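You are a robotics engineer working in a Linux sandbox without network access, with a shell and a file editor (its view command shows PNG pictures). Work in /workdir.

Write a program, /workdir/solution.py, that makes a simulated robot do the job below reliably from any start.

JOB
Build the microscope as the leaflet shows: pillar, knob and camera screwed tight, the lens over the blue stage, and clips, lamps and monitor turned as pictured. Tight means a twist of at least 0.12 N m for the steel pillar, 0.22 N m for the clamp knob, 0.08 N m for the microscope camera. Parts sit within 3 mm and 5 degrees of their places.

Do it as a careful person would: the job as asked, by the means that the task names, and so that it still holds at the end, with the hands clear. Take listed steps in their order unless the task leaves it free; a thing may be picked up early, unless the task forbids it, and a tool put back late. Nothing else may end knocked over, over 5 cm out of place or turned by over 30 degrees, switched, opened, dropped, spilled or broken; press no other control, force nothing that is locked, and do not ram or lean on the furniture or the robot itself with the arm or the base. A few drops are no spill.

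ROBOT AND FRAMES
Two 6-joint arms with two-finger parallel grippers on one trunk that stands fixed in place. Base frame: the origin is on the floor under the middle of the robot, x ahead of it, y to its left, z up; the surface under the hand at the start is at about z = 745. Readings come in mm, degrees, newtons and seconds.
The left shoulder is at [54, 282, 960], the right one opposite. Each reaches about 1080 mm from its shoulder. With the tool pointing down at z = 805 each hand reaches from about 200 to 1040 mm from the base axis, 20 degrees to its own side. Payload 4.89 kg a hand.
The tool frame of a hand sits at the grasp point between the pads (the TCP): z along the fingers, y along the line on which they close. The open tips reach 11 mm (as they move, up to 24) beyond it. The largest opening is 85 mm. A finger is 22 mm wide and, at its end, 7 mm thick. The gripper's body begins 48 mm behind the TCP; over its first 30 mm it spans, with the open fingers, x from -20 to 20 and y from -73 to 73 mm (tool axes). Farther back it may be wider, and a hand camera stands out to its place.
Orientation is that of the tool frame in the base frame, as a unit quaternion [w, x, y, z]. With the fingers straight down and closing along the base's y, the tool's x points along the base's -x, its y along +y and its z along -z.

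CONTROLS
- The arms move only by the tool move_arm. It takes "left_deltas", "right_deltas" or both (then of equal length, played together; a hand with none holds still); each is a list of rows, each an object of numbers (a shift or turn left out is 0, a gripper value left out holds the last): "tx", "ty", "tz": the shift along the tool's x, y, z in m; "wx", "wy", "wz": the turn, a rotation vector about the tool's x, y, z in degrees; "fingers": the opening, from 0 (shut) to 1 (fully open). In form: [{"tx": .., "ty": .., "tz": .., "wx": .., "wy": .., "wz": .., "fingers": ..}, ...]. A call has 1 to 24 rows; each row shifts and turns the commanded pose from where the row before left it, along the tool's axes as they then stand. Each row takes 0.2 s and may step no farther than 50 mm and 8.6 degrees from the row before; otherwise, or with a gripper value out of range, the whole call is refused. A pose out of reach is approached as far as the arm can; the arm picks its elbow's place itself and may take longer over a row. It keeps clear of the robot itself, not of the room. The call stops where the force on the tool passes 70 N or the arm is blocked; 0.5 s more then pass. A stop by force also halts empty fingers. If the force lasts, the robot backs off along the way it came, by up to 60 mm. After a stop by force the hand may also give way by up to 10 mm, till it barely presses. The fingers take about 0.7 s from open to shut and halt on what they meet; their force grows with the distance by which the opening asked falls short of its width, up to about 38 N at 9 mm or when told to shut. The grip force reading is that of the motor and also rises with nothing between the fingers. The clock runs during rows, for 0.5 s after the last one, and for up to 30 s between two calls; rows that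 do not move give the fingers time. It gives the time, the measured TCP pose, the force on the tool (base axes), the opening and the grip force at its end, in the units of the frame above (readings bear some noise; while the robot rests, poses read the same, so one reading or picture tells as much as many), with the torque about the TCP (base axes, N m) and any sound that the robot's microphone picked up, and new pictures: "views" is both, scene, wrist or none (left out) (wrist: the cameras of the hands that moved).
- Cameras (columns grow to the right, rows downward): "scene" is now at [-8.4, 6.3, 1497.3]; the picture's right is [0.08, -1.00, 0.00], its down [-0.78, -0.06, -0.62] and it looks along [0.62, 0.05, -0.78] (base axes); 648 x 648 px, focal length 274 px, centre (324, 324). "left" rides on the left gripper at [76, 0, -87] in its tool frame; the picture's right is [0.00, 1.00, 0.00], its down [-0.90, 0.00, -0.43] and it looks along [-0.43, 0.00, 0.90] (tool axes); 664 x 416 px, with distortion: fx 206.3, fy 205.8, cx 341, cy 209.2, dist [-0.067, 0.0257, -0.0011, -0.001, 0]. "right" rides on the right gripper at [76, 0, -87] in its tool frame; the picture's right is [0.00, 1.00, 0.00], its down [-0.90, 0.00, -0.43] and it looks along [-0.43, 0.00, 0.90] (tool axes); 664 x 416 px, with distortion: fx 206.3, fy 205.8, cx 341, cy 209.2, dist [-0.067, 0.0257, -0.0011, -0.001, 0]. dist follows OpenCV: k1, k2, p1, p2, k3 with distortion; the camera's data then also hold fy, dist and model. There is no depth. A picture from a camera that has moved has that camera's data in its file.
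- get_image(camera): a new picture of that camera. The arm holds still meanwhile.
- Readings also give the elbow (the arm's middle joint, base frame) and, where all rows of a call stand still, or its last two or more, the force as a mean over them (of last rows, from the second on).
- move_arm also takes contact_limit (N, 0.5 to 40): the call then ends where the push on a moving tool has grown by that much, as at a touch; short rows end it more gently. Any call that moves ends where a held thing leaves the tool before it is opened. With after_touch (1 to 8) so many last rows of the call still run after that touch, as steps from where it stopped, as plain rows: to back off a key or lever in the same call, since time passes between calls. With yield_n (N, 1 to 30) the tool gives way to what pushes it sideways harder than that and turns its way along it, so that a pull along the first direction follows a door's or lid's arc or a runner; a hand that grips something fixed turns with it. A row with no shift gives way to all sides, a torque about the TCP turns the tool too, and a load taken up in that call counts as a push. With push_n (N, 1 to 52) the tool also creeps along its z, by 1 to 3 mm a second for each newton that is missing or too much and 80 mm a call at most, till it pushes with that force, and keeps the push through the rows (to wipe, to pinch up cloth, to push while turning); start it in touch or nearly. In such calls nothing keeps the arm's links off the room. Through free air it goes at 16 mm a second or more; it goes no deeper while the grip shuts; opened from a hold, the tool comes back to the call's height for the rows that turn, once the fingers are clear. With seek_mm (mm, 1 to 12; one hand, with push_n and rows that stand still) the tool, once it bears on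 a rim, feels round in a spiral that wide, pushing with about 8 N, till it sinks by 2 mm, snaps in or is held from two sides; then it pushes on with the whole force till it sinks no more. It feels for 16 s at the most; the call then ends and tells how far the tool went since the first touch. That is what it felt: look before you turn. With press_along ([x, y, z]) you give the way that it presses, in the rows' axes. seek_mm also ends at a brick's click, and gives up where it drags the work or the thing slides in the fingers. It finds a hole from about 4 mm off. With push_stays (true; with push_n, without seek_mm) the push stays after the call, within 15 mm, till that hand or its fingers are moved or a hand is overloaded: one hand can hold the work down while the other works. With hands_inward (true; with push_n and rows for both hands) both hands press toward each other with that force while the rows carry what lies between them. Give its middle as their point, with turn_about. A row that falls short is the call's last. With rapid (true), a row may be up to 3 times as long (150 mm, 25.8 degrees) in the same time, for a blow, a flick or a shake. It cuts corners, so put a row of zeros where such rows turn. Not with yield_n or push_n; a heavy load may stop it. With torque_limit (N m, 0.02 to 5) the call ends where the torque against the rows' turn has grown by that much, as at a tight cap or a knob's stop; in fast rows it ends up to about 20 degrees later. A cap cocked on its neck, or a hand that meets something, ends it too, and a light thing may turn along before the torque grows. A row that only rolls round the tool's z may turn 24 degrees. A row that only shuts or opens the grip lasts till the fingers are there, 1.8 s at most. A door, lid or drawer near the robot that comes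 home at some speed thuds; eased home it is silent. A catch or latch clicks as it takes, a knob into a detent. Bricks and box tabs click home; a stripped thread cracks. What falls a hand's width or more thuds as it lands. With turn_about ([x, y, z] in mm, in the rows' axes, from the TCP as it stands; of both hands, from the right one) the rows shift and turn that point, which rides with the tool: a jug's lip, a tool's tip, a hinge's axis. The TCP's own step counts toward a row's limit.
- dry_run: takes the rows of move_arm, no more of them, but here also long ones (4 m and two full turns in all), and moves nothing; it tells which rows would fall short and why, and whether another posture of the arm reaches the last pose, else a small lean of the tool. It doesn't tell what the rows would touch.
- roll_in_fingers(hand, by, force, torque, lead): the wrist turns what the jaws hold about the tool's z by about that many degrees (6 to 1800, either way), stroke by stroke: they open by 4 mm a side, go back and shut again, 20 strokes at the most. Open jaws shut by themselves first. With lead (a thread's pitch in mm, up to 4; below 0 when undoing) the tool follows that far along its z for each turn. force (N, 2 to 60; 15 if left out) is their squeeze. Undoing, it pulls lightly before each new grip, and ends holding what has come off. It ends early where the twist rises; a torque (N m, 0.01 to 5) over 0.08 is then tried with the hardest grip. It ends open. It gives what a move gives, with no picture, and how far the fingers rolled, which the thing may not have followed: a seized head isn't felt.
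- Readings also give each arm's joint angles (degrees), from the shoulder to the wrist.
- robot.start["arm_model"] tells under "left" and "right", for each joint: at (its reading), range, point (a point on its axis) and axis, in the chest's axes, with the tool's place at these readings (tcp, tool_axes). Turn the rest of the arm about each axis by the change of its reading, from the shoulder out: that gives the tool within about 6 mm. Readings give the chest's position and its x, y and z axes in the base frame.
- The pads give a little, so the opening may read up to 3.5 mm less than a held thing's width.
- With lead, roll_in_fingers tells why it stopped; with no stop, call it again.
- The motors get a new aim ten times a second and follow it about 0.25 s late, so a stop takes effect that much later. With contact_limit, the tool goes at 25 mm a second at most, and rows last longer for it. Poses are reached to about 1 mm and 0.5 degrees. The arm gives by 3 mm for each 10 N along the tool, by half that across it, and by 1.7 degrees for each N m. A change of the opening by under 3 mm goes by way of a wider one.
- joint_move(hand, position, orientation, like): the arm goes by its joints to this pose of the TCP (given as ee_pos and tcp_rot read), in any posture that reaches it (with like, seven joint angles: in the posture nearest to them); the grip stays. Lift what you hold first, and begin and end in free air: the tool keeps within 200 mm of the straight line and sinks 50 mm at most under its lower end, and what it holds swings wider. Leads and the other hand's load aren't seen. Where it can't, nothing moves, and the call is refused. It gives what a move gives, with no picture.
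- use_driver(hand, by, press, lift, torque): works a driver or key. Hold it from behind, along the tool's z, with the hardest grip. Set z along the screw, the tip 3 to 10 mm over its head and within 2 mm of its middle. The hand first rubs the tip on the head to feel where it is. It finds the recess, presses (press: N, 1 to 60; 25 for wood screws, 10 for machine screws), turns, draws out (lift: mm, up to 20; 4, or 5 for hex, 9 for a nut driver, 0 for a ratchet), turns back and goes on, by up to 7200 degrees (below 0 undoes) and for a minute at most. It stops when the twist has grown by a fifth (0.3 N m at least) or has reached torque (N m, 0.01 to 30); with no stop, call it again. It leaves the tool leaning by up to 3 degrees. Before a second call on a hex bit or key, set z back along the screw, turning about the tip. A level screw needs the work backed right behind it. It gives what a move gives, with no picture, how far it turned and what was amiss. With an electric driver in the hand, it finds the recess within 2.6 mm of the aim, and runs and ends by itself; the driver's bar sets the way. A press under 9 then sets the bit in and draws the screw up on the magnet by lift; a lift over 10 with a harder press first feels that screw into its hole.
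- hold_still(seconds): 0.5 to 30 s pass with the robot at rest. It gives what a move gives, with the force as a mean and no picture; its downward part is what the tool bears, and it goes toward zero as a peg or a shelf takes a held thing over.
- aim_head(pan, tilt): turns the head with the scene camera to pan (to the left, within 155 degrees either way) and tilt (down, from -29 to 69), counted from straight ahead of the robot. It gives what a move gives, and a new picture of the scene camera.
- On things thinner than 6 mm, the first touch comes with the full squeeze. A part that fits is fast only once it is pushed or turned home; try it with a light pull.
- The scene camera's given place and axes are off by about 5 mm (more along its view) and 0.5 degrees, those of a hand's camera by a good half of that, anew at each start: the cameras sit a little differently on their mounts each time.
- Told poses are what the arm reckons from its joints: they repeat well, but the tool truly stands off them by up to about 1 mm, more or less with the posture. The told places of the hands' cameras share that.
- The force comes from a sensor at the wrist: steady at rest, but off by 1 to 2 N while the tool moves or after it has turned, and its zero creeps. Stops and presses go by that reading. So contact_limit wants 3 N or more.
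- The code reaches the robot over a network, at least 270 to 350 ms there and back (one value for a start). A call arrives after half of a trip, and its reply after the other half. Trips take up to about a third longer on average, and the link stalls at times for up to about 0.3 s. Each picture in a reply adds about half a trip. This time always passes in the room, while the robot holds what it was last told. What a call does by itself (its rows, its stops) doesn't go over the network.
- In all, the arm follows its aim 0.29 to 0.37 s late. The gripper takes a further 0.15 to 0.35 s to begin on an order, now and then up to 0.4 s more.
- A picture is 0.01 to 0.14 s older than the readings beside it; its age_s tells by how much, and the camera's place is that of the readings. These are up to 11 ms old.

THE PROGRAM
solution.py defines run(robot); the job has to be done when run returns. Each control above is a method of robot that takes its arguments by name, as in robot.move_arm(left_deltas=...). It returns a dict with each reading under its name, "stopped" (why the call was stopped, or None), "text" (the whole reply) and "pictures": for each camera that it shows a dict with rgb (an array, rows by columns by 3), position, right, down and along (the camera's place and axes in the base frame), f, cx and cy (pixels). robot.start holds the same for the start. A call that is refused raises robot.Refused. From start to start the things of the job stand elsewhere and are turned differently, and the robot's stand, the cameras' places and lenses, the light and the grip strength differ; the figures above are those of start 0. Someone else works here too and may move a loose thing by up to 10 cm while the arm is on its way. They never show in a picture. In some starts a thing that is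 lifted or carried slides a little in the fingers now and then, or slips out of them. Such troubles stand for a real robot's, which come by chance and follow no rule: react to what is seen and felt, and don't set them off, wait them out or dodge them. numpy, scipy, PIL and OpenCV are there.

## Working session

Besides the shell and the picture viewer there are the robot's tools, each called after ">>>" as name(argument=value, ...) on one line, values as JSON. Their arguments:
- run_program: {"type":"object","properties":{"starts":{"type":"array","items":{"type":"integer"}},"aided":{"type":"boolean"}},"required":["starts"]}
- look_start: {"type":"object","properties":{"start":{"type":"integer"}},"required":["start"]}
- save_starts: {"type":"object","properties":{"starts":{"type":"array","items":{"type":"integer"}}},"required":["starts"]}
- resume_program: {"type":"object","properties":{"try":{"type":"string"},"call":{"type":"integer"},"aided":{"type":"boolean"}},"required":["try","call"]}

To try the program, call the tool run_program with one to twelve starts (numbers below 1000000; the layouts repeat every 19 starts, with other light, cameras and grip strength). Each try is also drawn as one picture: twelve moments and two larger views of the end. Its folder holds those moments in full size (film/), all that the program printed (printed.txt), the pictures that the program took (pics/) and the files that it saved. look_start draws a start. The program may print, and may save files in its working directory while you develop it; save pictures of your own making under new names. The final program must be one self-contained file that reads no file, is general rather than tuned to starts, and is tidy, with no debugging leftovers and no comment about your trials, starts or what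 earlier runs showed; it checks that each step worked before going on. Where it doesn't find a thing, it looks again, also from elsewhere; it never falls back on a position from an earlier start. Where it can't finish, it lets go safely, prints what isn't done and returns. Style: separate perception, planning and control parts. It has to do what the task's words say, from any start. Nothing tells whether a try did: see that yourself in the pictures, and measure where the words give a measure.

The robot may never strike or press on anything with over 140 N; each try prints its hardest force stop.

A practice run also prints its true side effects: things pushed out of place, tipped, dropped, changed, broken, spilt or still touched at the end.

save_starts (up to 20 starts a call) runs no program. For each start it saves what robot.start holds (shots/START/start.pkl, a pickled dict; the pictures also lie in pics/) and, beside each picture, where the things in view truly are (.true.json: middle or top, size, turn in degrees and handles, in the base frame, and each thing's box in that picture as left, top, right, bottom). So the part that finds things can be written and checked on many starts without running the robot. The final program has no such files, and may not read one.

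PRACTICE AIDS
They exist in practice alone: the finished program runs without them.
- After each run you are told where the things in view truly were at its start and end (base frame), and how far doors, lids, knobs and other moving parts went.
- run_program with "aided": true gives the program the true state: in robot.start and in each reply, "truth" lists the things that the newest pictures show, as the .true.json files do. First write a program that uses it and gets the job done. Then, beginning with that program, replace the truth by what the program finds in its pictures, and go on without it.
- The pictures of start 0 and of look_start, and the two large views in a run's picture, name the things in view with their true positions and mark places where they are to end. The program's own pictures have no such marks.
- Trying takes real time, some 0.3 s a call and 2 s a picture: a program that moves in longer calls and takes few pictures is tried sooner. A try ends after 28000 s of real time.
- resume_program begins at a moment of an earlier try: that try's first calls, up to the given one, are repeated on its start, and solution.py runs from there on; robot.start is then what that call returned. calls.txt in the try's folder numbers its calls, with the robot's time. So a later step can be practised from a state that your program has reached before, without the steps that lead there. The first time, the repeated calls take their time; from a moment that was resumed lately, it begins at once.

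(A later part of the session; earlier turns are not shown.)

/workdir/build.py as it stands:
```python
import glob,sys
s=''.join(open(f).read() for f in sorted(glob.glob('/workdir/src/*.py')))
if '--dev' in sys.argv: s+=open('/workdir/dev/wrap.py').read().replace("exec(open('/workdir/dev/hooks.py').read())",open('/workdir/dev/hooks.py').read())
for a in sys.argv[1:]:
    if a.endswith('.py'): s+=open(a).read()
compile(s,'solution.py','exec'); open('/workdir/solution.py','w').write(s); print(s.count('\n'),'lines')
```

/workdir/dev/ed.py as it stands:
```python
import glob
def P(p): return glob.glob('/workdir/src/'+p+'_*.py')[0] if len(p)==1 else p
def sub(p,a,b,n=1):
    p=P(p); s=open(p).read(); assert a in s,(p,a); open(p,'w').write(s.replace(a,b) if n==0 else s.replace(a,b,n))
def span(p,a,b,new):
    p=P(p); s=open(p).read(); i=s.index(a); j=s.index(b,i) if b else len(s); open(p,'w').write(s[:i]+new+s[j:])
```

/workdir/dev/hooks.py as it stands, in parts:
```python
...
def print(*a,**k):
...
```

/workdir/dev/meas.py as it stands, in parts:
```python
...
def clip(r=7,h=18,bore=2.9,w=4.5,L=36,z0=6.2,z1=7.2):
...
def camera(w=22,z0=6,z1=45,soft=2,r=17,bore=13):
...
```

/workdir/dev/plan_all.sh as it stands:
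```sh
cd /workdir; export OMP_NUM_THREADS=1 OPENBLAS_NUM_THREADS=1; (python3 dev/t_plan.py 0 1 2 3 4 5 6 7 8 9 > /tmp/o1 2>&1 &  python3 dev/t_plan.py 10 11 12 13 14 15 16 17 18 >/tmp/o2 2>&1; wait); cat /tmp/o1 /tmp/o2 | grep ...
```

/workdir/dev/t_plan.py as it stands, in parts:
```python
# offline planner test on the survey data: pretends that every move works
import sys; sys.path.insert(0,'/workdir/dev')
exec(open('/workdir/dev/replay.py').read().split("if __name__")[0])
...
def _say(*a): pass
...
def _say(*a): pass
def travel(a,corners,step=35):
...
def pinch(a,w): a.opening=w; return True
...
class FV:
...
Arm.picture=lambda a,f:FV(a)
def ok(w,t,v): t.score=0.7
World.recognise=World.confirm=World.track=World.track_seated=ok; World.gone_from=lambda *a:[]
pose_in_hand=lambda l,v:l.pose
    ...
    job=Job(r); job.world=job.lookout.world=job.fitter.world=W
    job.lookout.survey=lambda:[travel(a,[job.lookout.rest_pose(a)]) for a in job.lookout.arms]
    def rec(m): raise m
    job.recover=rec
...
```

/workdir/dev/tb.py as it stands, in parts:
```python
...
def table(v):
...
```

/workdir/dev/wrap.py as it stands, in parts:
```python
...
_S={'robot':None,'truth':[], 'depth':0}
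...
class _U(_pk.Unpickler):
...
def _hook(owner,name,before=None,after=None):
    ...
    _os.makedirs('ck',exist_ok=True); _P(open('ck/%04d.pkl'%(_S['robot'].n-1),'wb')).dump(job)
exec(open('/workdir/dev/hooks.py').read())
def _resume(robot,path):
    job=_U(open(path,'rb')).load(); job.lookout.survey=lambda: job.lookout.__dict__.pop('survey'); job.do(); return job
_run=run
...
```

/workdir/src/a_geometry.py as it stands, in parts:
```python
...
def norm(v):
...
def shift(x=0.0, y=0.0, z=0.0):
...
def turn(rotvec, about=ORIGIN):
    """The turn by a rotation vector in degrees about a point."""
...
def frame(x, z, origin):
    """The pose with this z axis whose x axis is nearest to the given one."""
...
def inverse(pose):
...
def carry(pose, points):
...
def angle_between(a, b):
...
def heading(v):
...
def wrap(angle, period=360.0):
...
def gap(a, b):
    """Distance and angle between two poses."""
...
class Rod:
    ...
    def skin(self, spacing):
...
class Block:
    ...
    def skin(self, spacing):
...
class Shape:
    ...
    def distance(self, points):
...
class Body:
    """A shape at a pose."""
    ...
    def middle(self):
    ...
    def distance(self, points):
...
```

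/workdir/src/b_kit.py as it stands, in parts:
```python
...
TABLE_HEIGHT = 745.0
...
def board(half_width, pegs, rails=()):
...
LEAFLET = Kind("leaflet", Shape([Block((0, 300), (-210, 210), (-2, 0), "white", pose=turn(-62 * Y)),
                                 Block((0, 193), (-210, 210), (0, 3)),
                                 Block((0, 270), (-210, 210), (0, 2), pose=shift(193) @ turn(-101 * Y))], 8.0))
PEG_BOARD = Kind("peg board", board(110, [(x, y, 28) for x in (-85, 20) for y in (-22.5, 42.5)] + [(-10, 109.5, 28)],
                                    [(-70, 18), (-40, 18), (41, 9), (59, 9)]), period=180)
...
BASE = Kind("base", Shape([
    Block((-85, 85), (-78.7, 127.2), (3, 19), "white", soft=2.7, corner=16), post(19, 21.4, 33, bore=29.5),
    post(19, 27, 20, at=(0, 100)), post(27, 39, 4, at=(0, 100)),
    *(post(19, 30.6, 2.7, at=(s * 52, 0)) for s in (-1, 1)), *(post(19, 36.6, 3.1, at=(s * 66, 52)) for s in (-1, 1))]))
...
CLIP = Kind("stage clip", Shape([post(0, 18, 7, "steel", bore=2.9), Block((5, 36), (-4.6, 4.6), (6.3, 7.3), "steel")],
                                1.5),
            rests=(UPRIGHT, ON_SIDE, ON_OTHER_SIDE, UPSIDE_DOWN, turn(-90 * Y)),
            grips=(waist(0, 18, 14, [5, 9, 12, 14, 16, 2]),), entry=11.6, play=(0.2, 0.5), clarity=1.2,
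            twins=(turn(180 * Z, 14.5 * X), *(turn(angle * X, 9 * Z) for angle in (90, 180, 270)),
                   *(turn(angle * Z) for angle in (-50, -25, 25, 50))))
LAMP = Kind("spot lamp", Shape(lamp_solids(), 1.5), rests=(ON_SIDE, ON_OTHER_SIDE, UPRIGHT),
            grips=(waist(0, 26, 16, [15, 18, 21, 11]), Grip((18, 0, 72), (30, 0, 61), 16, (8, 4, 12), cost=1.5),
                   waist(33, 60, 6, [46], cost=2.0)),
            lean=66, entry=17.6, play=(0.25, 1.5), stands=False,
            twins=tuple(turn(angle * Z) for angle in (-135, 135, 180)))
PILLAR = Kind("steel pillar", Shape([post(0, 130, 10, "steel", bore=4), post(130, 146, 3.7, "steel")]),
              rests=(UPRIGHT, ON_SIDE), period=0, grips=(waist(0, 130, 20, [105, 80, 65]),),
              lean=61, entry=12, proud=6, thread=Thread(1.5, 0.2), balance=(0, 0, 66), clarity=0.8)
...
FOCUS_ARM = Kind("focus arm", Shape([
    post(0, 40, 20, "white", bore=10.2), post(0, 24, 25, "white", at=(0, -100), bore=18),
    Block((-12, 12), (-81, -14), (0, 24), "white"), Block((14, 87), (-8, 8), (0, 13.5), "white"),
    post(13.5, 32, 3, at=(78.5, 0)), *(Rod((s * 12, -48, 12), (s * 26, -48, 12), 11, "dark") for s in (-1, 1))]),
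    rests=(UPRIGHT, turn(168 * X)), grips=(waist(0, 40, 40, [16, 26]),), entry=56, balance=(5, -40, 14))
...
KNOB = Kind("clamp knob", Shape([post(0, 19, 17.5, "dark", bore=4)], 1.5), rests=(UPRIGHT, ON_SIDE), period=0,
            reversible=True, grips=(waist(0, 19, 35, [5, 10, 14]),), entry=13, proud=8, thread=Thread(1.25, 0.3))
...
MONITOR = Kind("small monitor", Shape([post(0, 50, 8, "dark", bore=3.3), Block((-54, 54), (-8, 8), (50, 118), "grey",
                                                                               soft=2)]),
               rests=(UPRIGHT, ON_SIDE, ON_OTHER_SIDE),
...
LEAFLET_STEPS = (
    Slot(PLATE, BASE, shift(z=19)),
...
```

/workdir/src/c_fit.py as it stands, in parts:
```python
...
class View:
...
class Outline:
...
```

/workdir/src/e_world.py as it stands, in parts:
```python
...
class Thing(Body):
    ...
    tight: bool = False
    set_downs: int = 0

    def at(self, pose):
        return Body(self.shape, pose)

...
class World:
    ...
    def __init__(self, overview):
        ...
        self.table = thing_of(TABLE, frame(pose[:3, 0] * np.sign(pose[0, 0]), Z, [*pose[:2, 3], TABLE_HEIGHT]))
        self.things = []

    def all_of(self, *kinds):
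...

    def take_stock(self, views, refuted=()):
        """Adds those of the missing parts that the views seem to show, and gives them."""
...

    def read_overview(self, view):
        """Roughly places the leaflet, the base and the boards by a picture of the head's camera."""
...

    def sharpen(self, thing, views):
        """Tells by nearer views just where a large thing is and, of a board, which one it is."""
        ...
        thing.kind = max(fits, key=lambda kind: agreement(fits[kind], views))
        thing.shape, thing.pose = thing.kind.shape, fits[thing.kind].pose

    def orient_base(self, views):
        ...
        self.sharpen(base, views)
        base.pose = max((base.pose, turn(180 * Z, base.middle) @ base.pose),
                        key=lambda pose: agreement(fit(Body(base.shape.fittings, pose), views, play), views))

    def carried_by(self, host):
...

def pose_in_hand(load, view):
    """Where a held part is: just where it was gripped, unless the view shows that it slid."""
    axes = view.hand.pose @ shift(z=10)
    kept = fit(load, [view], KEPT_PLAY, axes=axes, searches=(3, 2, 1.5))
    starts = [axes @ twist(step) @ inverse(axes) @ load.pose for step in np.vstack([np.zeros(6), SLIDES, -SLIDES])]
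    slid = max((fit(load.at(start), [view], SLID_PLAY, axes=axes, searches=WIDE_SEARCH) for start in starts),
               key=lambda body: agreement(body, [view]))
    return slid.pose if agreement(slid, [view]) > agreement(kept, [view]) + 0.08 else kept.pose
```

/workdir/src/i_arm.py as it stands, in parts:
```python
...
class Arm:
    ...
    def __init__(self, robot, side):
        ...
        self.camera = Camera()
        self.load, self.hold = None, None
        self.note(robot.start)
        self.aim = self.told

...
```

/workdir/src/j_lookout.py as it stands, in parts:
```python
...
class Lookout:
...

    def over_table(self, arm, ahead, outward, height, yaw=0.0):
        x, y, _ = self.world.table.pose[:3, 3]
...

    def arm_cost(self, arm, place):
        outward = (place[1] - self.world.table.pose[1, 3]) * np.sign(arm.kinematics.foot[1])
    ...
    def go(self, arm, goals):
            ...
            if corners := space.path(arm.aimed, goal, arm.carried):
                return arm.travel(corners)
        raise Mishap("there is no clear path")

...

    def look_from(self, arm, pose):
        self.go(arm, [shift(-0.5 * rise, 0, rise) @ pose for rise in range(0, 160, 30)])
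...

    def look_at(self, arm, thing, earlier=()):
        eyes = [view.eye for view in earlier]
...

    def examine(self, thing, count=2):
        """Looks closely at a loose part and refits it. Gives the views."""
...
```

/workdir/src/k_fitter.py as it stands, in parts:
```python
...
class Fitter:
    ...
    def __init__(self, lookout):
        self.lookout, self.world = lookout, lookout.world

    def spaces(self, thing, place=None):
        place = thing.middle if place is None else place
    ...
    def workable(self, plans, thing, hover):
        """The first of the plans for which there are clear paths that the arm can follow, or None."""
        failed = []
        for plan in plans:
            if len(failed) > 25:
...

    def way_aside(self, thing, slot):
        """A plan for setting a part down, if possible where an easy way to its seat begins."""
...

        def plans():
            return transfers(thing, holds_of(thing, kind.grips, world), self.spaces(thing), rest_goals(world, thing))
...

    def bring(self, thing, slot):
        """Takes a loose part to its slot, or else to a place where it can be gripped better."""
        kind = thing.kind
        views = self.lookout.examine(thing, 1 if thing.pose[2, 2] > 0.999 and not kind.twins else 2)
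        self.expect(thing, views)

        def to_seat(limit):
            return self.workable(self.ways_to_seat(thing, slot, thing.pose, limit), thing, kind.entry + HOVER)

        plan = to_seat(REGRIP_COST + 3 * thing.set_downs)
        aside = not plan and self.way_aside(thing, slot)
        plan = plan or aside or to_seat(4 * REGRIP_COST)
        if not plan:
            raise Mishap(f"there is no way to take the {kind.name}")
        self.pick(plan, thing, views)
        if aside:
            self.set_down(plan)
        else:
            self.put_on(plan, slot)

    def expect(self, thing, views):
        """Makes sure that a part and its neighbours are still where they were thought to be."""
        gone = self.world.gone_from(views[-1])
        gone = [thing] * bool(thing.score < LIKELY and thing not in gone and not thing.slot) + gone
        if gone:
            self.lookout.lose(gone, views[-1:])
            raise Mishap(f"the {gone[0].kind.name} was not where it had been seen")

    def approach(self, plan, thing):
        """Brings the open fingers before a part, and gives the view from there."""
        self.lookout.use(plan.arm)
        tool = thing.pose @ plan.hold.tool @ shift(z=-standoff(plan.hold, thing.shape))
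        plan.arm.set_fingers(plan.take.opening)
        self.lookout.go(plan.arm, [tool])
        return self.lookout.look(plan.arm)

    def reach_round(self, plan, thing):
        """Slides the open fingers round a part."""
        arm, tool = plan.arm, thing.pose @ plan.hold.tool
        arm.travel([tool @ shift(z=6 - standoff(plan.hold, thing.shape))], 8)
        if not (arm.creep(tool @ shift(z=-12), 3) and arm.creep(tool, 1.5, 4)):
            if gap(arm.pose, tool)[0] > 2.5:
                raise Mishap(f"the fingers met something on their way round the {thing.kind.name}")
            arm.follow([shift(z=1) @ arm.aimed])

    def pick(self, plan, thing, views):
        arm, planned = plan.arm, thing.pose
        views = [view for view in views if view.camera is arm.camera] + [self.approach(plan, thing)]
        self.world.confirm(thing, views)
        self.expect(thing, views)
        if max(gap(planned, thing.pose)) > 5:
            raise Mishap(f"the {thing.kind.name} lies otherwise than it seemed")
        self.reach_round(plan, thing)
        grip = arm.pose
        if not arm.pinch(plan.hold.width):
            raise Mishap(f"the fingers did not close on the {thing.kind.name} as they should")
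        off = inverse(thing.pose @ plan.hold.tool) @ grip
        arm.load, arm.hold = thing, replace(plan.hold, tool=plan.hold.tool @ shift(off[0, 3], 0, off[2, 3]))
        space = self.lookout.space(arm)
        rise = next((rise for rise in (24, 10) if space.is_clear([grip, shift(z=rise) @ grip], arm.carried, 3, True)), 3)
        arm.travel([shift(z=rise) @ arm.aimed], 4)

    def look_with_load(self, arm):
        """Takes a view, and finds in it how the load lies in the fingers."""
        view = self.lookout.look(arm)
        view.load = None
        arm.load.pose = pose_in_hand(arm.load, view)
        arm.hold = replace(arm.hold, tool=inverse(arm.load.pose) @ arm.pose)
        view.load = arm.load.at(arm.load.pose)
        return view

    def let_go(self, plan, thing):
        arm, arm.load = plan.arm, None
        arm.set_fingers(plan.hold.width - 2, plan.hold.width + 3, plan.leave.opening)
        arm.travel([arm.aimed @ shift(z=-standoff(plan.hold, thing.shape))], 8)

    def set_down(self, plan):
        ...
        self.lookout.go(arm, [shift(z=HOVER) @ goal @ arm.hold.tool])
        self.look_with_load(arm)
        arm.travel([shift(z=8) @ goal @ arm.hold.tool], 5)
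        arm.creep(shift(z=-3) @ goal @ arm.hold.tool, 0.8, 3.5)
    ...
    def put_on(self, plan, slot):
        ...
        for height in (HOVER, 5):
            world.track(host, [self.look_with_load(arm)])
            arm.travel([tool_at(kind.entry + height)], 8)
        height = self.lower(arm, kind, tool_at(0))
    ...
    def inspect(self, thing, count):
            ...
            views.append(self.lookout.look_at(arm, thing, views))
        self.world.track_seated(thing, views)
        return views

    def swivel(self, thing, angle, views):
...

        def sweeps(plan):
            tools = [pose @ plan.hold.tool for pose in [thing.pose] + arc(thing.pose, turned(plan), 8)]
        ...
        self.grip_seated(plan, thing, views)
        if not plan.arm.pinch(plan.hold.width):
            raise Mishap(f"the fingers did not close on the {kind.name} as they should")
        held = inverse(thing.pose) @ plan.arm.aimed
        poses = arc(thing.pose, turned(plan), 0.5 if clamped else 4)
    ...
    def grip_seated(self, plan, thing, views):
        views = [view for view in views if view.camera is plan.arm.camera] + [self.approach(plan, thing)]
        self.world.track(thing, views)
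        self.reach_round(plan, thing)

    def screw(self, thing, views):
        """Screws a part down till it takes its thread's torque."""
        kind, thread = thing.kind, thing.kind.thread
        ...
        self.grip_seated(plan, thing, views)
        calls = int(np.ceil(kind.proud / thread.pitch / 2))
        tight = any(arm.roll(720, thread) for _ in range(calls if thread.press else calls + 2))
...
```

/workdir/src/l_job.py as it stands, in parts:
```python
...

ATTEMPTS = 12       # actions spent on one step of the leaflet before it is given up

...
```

View /tmp/a.png

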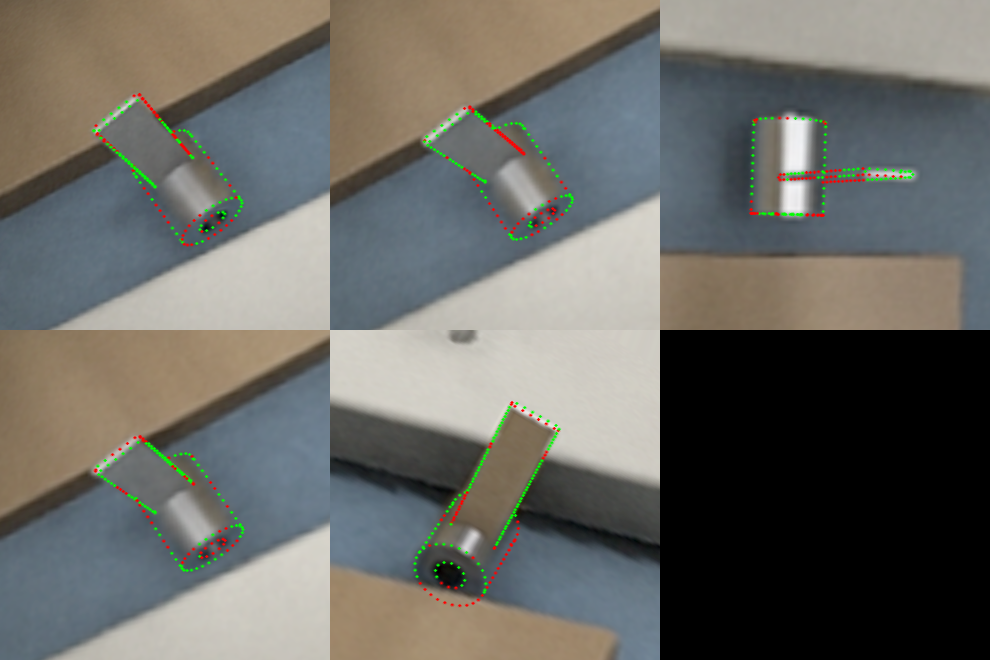

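```bash
cd /workdir && python3 - <<'EOF'
import sys; sys.path.insert(0,'/workdir/dev')
from ed import *
sub('b','clarity=1.2','clarity=1.1')
sub('e','''    set_downs: int = 0
''','''    set_downs: int = 0
    mishaps: int = 0
''')
# ---- world: repeatable overview
span('e','    def read_overview','    def sharpen','''    def read_overview(self, view, held):
        """Forgets the loose parts, and roughly places leaflet, base and boards by a picture of the head's camera."""
        evidence = Evidence([view], *self.table_area(), 5)
        leaflet, base = (fit(Body(kind.shape.slab, candidates(kind, evidence, [0], 1)[0][1]), [view], FLOOR_PLAY)
                         for kind in (LEAFLET, BASE))
        self.things = [thing_of(LEAFLET, leaflet.pose), *self.assembly, *held]
        self.move(self.base, turn(180 * Z * (base.pose[:3, 0] @ self.base.pose[:3, 0] < 0), base.middle) @ base.pose)
        for _, pose in candidates(PEG_BOARD, evidence, [0], 12):
            if len(self.boards) < len(HOLDERS) and all(gap(pose, board.pose)[0] > 220 for board in self.boards):
                self.things.append(thing_of(PEG_BOARD, pose))

''')
sub('e','        self.things = []\n','        self.things = [thing_of(BASE, self.table.pose)]\n')
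sub('e','''        thing.shape, thing.pose = thing.kind.shape, fits[thing.kind].pose
''','''        thing.shape = thing.kind.shape
        self.move(thing, fits[thing.kind].pose)
''')
sub('e','''        base.pose = max((base.pose, turn(180 * Z, base.middle) @ base.pose),
                        key=lambda pose: agreement(fit(Body(base.shape.fittings, pose), views, play), views))
''','''        if len(self.assembly) == 1:
            base.pose = max((base.pose, turn(180 * Z, base.middle) @ base.pose),
                            key=lambda pose: agreement(fit(Body(base.shape.fittings, pose), views, play), views))
''')
span('e','def pose_in_hand',None,'''def pose_in_hand(load, view):
    """Where a held part is: just where it was gripped, unless the view shows that it slid. Sets its score."""
    axes = view.hand.pose @ shift(z=10)
    best = fit(load, [view], KEPT_PLAY, axes=axes, searches=(3, 2, 1.5))
    for scales in ((0, 1, -1), (2, -2, 3, -3, 4.5, -4.5)):
        steps = np.unique(np.vstack([scale * SLIDES for scale in scales]), axis=0)
        starts = [load.at(axes @ twist(step) @ inverse(axes) @ load.pose) for step in steps]
        slid = max((fit(start, [view], SLID_PLAY, axes=axes, searches=WIDE_SEARCH) for start in starts),
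                   key=lambda body: agreement(body, [view]))
        if agreement(slid, [view]) > agreement(best, [view]) + 0.08:
            best = slid
        load.score = agreement(best, [view]) / load.kind.clarity
        if load.score > CERTAIN:
            break
    return best.pose
''')
# ---- lookout
span('j','    def sweep','    def examine','''    def look_down(self, arm, place, yaw, height=SURVEY_HEIGHT):
        """A view from above a place, higher up if the assembly or the load is tall."""
        top = max(thing.skin()[:, 2].max() for thing in self.world.assembly)
        pose = pointing_down((*place[:2], max(height, top + 40 + arm.carried[:, 2].max())), yaw)
        self.go(arm, [shift(-0.5 * rise, 0, rise) @ pose for rise in range(0, 160, 30)])
        return self.look(arm)

    def sweep(self, arm, yaw=0.0):
        """Views of the arm's half of the table, from the outside in."""
        places = (-160, 390), (70, 390), (70, 130), (-160, 130)
        return [self.look_down(arm, self.table_place(arm, *place), yaw) for place in places]

    def overview(self):
        self.use(None)
        sight = self.world.table.pose[:3, 3] - self.head_place
        reply = self.robot.aim_head(pan=heading(sight), tilt=angle_between(sight, Z) - 90)
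        return View(reply["pictures"]["scene"], self.head)

    def wake(self):
        for arm in self.arms:
            arm.travel([shift(z=max(0, REST_HEIGHT - arm.pose[2, 3])) @ arm.pose, self.rest_pose(arm)])

    def survey(self):
        """Finds everything on the table. The first survey also learns how the hands' cameras sit."""
        world, views = self.world, []
        world.read_overview(self.overview(), [arm.load for arm in self.arms if arm.load])
        for arm in self.arms[::-1]:
            own = self.sweep(arm)
            own += [self.look_down(arm, world.base.middle, yaw, SURVEY_HEIGHT - 30) for yaw in (-100, 0, 100)]
            if not views:
                world.orient_base(own[-3:])
            if arm.camera.table_colour is None:
                learn_table_colour(own)
                seen_at = calibrate(own[-4:], world.base)
                if not views:
                    world.base.pose = shift(z=TABLE_HEIGHT - seen_at[2, 3]) @ seen_at
                arm.camera.bias = shift(*(world.base.pose - seen_at)[:3, 3])
            views += own
        world.track(world.base, views[-3:])
        for thing in [world.table] + world.all_of(LEAFLET, *HOLDERS):
            world.sharpen(thing, views)
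        self.search(views)

''')
span('j','    def look_from','    def look_at','')
span('j','    def over_table','    def arm_cost','''    def table_place(self, arm, ahead, outward):
        x, y, _ = self.world.table.pose[:3, 3]
        return max(x + ahead, 380), y + outward * np.sign(arm.kinematics.foot[1])

    def rest_pose(self, arm):
        return pointing_down((*self.table_place(arm, -150, 390), REST_HEIGHT))

''')
span('j','    def take_stock',None,'''    def take_stock(self, views, refuted):
        """Finds missing parts in the views and checks the doubtful ones from near by; those views are added."""
        for _ in range(3):
            count = len(refuted)
            for thing in self.world.take_stock(views, refuted):
                if thing.score < CERTAIN:
                    guess = replace(thing, score=0)
                    views += self.examine(thing)
                    if thing.score < LIKELY:
                        self.world.things.remove(thing)
                        refuted += [guess, thing]
            if len(refuted) == count:
                break

    def further_views(self, near):
        """Sets of new views: round a place, then all over the table and from other sides."""
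        if near is not None:
            low, high = self.world.table_area()
            centre = np.clip(near[:2], low[:2] + 130, high[:2] - 130)
            yield [self.look_down(self.arm_for(near), centre, yaw) for yaw in (-80, 80)]
        for yaw in (0, 70, -70)[near is None:]:
            for arm in sorted(self.arms, key=lambda arm: arm is not self.active):
                yield self.sweep(arm, yaw)

    def search(self, views, near=None, refuted=()):
        """Looks for the missing parts till all are found. In the end, the best of the doubtful finds have to do."""
        world, refuted, more = self.world, list(refuted), self.further_views(near)
        for new in itertools.chain([[]] * (near is None and bool(views)), more):
            views = list(views)[-14:] + new
            self.take_stock(views, refuted)
            if not world.missing():
                return
        for thing in sorted(refuted, key=lambda thing: -thing.score):
            if thing.score > POSSIBLE and thing.kind in world.missing():
                world.things.append(thing)

    def lose(self, things, views=(), refuted=()):
        """Forgets where these parts were and searches for them."""
        for thing in things:
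            self.world.things.remove(thing)
        self.search(views, things[0].middle, refuted)

    def make_sure_of_base(self):
        """To be called when the base has been tracked: if the views did not show it, all is surveyed anew."""
        if self.world.base.score < LIKELY:
            self.survey()
            raise Mishap("the base was not where it had been seen")
''')
# ---- arm
sub('i','''        self.load, self.hold = None, None
''','''        self.load, self.hold = None, None
        self.haven = None       # the last pose in free air, to go back to after a mishap
''')
sub('j','''                return arm.travel(corners)
''','''                arm.haven = None
                arm.travel(corners)
                arm.haven = goal
                return
''')
# ---- fitter
span('k','    def bring(','    def approach(','''    def bring(self, thing, slot):
        """Takes a loose part to its slot, or else to a place where it can be gripped better."""
        kind, views = thing.kind, self.study(thing)

        def to_seat(limit):
            return self.workable(self.ways_to_seat(thing, slot, thing.pose, limit), thing, kind.entry + HOVER)

        plan = to_seat(REGRIP_COST + 3 * thing.set_downs)
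        aside = not plan and self.way_aside(thing, slot)
        plan = plan or aside or to_seat(4 * REGRIP_COST)
        if not plan:
            raise Mishap(f"there is no way to take the {kind.name}")
        self.pick(plan, thing, views)
        if aside:
            self.set_down(plan)
        else:
            self.put_on(plan, slot)

    def make_room(self, thing):
        """Sets aside the nearest part that crowds this one, and tells whether there was one."""
        distances = {other: other.distance(thing.skin()).min() for other in self.world.loose_parts
                     if other is not thing and other.kind is not MONITOR}
        for other in sorted((other for other in distances if distances[other] < 45), key=distances.get):
            views = self.study(other)
            if plan := self.workable(self.ways_down(other), other, HOVER):
                self.pick(plan, other, views)
                self.set_down(plan)
                return True
        return False

    def way_on(self, arm, goals_for, hover):
        """A plan for the part that is in the hand, or None."""
        space, hold = self.lookout.space(arm), arm.hold
        for _, goal in sorted(goals_for(arm, hold), key=lambda option: option[0] + tilt_cost(option[1] @ hold.tool)):
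            leave = np.isfinite(tilt_cost(goal @ hold.tool)) and station(space, arm.load.at(goal), hold)
            if leave and space.way_out(shift(z=hover) @ goal @ hold.tool, arm.carried, 3):
                return Transfer(arm, hold, leave=leave)
        return None

    def unload(self, arm, slot=None):
        """Goes on with a part that is still in the hand after a mishap: to its slot, or else to a free place."""
        thing, world = arm.load, self.world
        if plan := slot and self.way_on(arm, seat_goals(world, thing, slot), thing.kind.entry + HOVER):
            self.put_on(plan, slot)
        elif plan := self.way_on(arm, rest_goals(world, thing), HOVER):
            self.set_down(plan)
        else:
            lowest = carry(arm.pose, arm.carried[:, :3])[:, 2].min()
            goal = shift(*free_spots(world, thing)[0][1] - [*thing.middle[:2], lowest]) @ thing.pose
            self.set_down(Transfer(arm, arm.hold, leave=Station(goal, arm.hold.width + 12, 0)))

    def study(self, thing):
        """Looks closely at a loose part before it is handled. Gives the views."""
        before = thing.score
        views = self.lookout.examine(thing, 1 if thing.pose[2, 2] > 0.999 and not thing.kind.twins else 2)
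        self.expect(thing, views, before)
        return views

    def expect(self, thing, views, before):
        """Makes sure that a part, which had this score before, and its neighbours are still in their places."""
        gone = [thing] * (thing.score < np.clip(0.7 * before, POSSIBLE, LIKELY))
        gone += [other for other in self.world.gone_from(views[-1]) if other is not thing]
        if gone:
            self.lookout.lose(gone, views[-1:])
            raise Mishap(f"the {gone[0].kind.name} was not where it had been seen")

''')
sub('k','gone = [thing] * (thing.score <','gone = [thing] * bool(thing.score <')
span('k','''        def plans():''','''    def bring(''','''        return (self.workable(filter(leads_on, itertools.islice(self.ways_down(thing), 600)), thing, HOVER)
                or self.workable(self.ways_down(thing), thing, HOVER))

''')
sub('k','''    def way_aside(''','''    def ways_down(self, thing):
        holds = holds_of(thing, thing.kind.grips, self.world)
        return transfers(thing, holds, self.spaces(thing), rest_goals(self.world, thing))

    def way_aside(''')
span('k','    def reach_round(','    def let_go(','''    def reach_round(self, plan, thing):
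        """Slides the open fingers round a part."""
        arm, tool = plan.arm, thing.pose @ plan.hold.tool
        arm.travel([tool @ shift(z=6 - standoff(plan.hold, thing.shape))], 8)
        if not (arm.creep(tool @ shift(z=-12), 3) and arm.creep(tool, 1.5, 4)):
            if gap(arm.pose, tool)[0] > 2.5:
                self.spoilt.append((arm, tool))
                raise Mishap(f"the fingers met something on their way round the {thing.kind.name}")
            arm.follow([shift(z=1) @ arm.aimed])

    def close_on(self, plan, thing):
        if not plan.arm.pinch(plan.hold.width):
            self.spoilt.append((plan.arm, thing.pose @ plan.hold.tool))
            plan.arm.set_fingers(plan.take.opening)
            raise Mishap(f"the fingers did not close on the {thing.kind.name} as they should")

    def pick(self, plan, thing, views):
        arm, planned, before = plan.arm, thing.pose, thing.score
        views = [view for view in views if view.camera is arm.camera] + [self.approach(plan, thing)]
        self.world.confirm(thing, views)
        self.expect(thing, views, before)
        if max(gap(planned, thing.pose)) > 5:
            raise Mishap(f"the {thing.kind.name} lies otherwise than it seemed")
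        self.reach_round(plan, thing)
        grip = arm.pose
        self.close_on(plan, thing)
        off = inverse(thing.pose @ plan.hold.tool) @ grip
        arm.load, arm.hold = thing, replace(plan.hold, tool=plan.hold.tool @ shift(off[0, 3], 0, off[2, 3]))
        space = self.lookout.space(arm)
        rise = next((rise for rise in (24, 10) if space.is_clear([grip, shift(z=rise) @ grip], arm.carried, 3, True)), 3)
        arm.haven = shift(z=rise) @ arm.aimed
        arm.travel([arm.haven], 4)

    def look_with_load(self, arm, goal):
        """Takes a view and finds in it how the load lies in the fingers, which has to suit the goal."""
        view, load = self.lookout.look(arm), arm.load
        view.load, expected = None, load.pose
        load.pose = pose_in_hand(load, view)
        arm.hold = replace(arm.hold, tool=inverse(load.pose) @ arm.pose)
        view.load = load.at(load.pose)
        if max(gap(expected, load.pose)) > 5 and not station(self.lookout.space(arm), load.at(goal), arm.hold):
            raise Mishap(f"the {load.kind.name} slid in the fingers")
        return view

''')
sub('k','''        self.lookout, self.world = lookout, lookout.world
''','''        self.lookout, self.world = lookout, lookout.world
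        self.spoilt = []    # arms and tool poses with which a grip went wrong
''')
sub('k','''        failed = []
''','''        failed = self.spoilt[-3:]
''')
sub('k','''        self.look_with_load(arm)
        arm.travel([shift(z=8)''','''        self.look_with_load(arm, goal)
        arm.travel([shift(z=8)''')
sub('k','''            world.track(host, [self.look_with_load(arm)])
''','''            world.track(host, [self.look_with_load(arm, plan.leave.pose)])
            self.lookout.make_sure_of_base()
''')
sub('k','''        self.world.track_seated(thing, views)
''','''        self.world.track_seated(thing, views)
        self.lookout.make_sure_of_base()
''')
sub('k','''        self.world.track(thing, views)
        self.reach_round''','''        self.world.track(thing, views)
        self.lookout.make_sure_of_base()
        self.reach_round''')
sub('k','''        if not plan.arm.pinch(plan.hold.width):
            raise Mishap(f"the fingers did not close on the {kind.name} as they should")
        held''','''        self.close_on(plan, thing)
        for knob in self.world.all_of(KNOB) * clamped:
            knob.tight = False
        held''')
span('l','ATTEMPTS =',None,'''ATTEMPTS = 16       # actions spent on one step of the leaflet before it is given up
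SEAT_SLACK, TILT_SLACK = 2.2, 4.5


def work_order():
    """The leaflet's steps, with a second look at earlier ones wherever the work since may have disturbed them."""
    for count, slot in enumerate(LEAFLET_STEPS):
        if slot.kind is PILLAR:
            yield from (step for step in LEAFLET_STEPS[:count - 1] if step.slack)
        yield slot
        if slot.kind in (KNOB, MONITOR):
            yield from (step for step in LEAFLET_STEPS * 2 if step.kind in (FOCUS_ARM, KNOB))
    yield from (step for step in LEAFLET_STEPS if step.kind in (CLIP, LAMP))


class Job:
    """Works through the leaflet, and looks at each step's result before it goes on."""

    def __init__(self, robot):
        self.robot = robot
        self.lookout = Lookout(robot)
        self.world, self.fitter = self.lookout.world, Fitter(self.lookout)

    def misturn(self, thing):
        """The angle by which a built-in part still has to be turned, if that is more than its slot allows."""
        angle = heading((inverse(thing.pose) @ self.world.seat(thing.slot))[:2, 0])
        return angle if thing.slot.slack and abs(angle) > thing.slot.slack else 0.0

    def sits_well(self, thing, proud=0.0):
        """Whether a part stands upright on its seat, or at most so much above it."""
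        off = thing.pose[:3, 3] - self.world.seat(thing.slot)[:3, 3]
        upright = angle_between(thing.pose[:3, 2], Z) < TILT_SLACK + proud
        return upright and max(norm(off[:2]), off[2] - proud) < SEAT_SLACK

    def fault(self, slot):
        thing = self.world.built_in(slot)
        if thing is None:
            return "is not in its place"
        if slot.kind.thread and not thing.tight:
            return "is not tight"
        return "is not turned as pictured" if self.misturn(thing) else None

    def fetch(self, slot):
        """Brings a part for the slot. After repeated mishaps it clears the part's surroundings, or searches anew."""
        if not any(thing.kind is slot.kind for thing in self.world.loose_parts):
            self.lookout.survey()
        parts = [thing for thing in self.world.loose_parts if thing.kind is slot.kind]
        if not parts:
            raise Mishap(f"no {slot.kind.name} is to be seen")
        thing = max(parts, key=lambda part: (-part.mishaps, part.set_downs, part.score))
        thing.mishaps += 1
        if thing.mishaps % 4:
            self.fitter.bring(thing, slot)
            thing.mishaps = 0
        elif not self.fitter.make_room(thing):
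            self.lookout.lose([thing], refuted=[thing])

    def check(self, thing):
        """Looks whether a part sits on its seat; if not, it counts as loose again. Gives the views."""
        kind = thing.kind
        for count in (2, 3):
            views = self.fitter.inspect(thing, count)
            if thing.score > POSSIBLE and self.sits_well(thing, kind.proud * bool(kind.thread and not thing.tight)):
                return views
        if thing.score > POSSIBLE and thing.tight:
            thing.tight = False
            self.fitter.screw(thing, views, jammed=True)
        elif thing.score > POSSIBLE and len(self.world.carried_by(thing)) == 1:
            thing.slot = None
        else:
            self.lookout.lose(self.world.carried_by(thing), views)
        raise Mishap(f"the {kind.name} was not on its seat")

    def advance(self, slot):
        """Does the next thing that a step of the leaflet needs, and tells whether the step was already done."""
        thing, arm = self.world.built_in(slot), self.lookout.active
        if arm and arm.load:
            arm.load.mishaps += 1
            self.fitter.unload(arm, slot if arm.load.kind is slot.kind and arm.load.mishaps % 5 else None)
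        elif thing is None:
            self.fetch(slot)
        else:
            views = self.check(thing)
            if slot.kind.thread and not thing.tight:
                self.fitter.screw(thing, views)
            elif self.misturn(thing):
                self.fitter.swivel(thing, self.misturn(thing), views)
            else:
                return True
        return False

    def recover(self, mishap, slot):
        """Takes the working hand back into free air, and looks for what it has lost."""
        arm, fallen = self.lookout.active, None
        if isinstance(mishap, Slip):
            fallen, arm.load = arm.load, None
            arm.set_fingers(arm.hold.width + 8)
        if arm:
            arm.travel([shift(z=30) @ arm.aimed if arm.haven is None else arm.haven], 8)
        if fallen:
            seat = self.world.seat(slot)
            if fallen.kind is slot.kind and norm((canonical(fallen.kind, fallen.pose) - seat)[:2, 3]) < 4:
                fallen.slot, fallen.pose = slot, frame(fallen.pose[:3, 0], Z, seat[:3, 3] + fallen.kind.proud * Z)
            else:
                self.lookout.lose([fallen])

    def complete(self, slot):
        """Works on a step till it is seen to be done, and tells whether it is."""
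        trouble = None
        for _ in range(ATTEMPTS):
            try:
                if trouble:
                    mishap, trouble = trouble, None
                    self.recover(mishap, slot)
                if self.advance(slot):
                    return True
            except (Mishap, self.robot.Refused) as mishap:
                print(f"Mishap: {mishap}.")
                trouble = mishap
        return False

    def withdraw(self):
        """Sets down what is still in a hand, and takes the hand away from the work."""
        arm = self.lookout.active
        for _ in range(3):
            try:
                if arm and arm.load:
                    self.fitter.unload(arm)
                return self.lookout.use(None)
            except (Mishap, self.robot.Refused) as mishap:
                print(f"Mishap: {mishap}.")
                arm.load = None if isinstance(mishap, Slip) else arm.load

    def do(self):
        self.lookout.wake()
        all(self.complete(slot) for slot in work_order())
        self.withdraw()
        for slot in LEAFLET_STEPS:
            if self.fault(slot):
                print(f"Not done: the {slot.kind.name} {self.fault(slot)}.")


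def run(robot):
    cv2.setNumThreads(1)
    Job(robot).do()
''')
sub('k','''    def screw(self, thing, views):
        """Screws a part down till it takes its thread's torque."""''','''    def screw(self, thing, views, jammed=False):
        """Screws a part down till it takes its thread's torque; one that jammed on the way is undone a little first."""''')
sub('k','''        calls = int(np.ceil(''','''        if jammed:
            arm.roll(-360, replace(thread, torque=3 * thread.torque))
        calls = int(np.ceil(''')
sub('dev/wrap.py',"job=_U(open(path,'rb')).load(); job.lookout.survey=lambda: job.lookout.__dict__.pop('survey'); job.do(); return job",
"""job=_U(open(path,'rb')).load(); job.lookout.wake=lambda: job.lookout.__dict__.pop('wake')
    order=list(work_order())[job._n-1:]; globals()['work_order']=lambda: order; job._n-=1; job.do(); return job""")
open('dev/hooks.py','a').write('''_hook(Job,'complete',lambda j,s:setattr(j,'_n',getattr(j,'_n',0)+1))
_hook(Lookout,'survey',lambda l:_say('SURVEY'))
_hook(Fitter,'unload',lambda *a:_say('UNLOAD'))
_hook(Fitter,'make_room',lambda *a:_say('MAKE ROOM'))
_seen=[]
def _events(m,r,arm,*a):
    T=getattr(_S['robot'],'truth',[])
    if arm.load: _S['held']=(arm.load.kind.name,_S['robot'].pics)
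    for t in T:
        same=[u for u in _seen if u['name']==t['name']]
        if any(norm(np.subtract(u['centre'],t['centre']))<2.5 and abs(wrap(u['yaw']-t['yaw']))<(3 if t['name'][-3:] in('ase','arm','lip','amp','ard','tor') else 999) for u in same): continue
        free=[u for u in same if not any(v['name']==u['name'] and v is not t and norm(np.subtract(u['centre'],v['centre']))<2.5 for v in T)]
        if len(same)<(2 if t['name'][-4:] in ('clip','lamp') else 1) or not free: _seen.append(t); continue
        u=min(free,key=lambda u:norm(np.subtract(u['centre'],t['centre']))); _seen.remove(u); _seen.append(t)
        h=_S.get('held',('?',0))
        if not (h[0]==t['name'] and _S['robot'].pics-h[1]<3): _say('  MOVED',t['name'],np.subtract(t['centre'],u['centre']),'yaw',wrap(t['yaw']-u['yaw']),'tilt',u['tilt'],t['tilt'])
_hook(Arm,'picture',None,_events)
''')
sub('dev/t_plan.py',"job.lookout.survey=lambda:[travel","job.lookout.wake=lambda:[travel")
sub('dev/t_plan.py',"def rec(m): raise m","def rec(m,s): raise m")
sub('dev/t_plan.py',"def ok(w,t,v): t.score=0.7","def ok(w,t,v): t.score=w.base.score=0.7")
EOF
export OMP_NUM_THREADS=1; timeout 500 python3 dev/t_plan.py 12 9 | cut -c1-600; python3 build.py --dev
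```

```text
12 pla:l0/0.8 cli:l0/0.2 cli:l0/0.2 lam:l45/1.4 lam:NONE lam:l75/1.4(2s) DOWN lam:l45/1.4 pil:r0/0.0 pil:l0/0.0 sle:r15/0.2 arm:r0/0.1 was:l0/0.0 kno:r0/0.0 kno:l0/0.0 len:r0/0.5 cam:r0/0.0 cam:r0/0.0 mon:l0/0.0 20s
9 pla:l0/0.8 cli:l0/0.2 cli:l0/0.2 lam:l45/1.3 lam:NONE lam:l90/0.5 DOWN lam:NONE lam:l90/0.5 DOWN lam:l60/0.9 pil:r0/0.0 pil:r0/0.0 sle:r15/0.2 arm:r0/0.1 was:l0/0.0 kno:r0/0.0 kno:r0/0.0 len:r0/0.5 cam:r0/0.0 cam:r0/0.0 mon:l0/0.0 21s
2487 lines
```

```bash
cd /workdir && python3 - <<'EOF'
import sys; sys.path.insert(0,'/workdir/dev')
from ed import *
sub('j','''            views += own
        world.track(world.base, views[-3:])
''','''            world.track(world.base, own[-3:])
            views += own
''')
EOF
python3 build.py --dev; free -m
```

```text
2487 lines
               total        used        free      shared  buff/cache   available
Mem:            3987         355        3426          13         428        3632
Swap:              0           0           0
```

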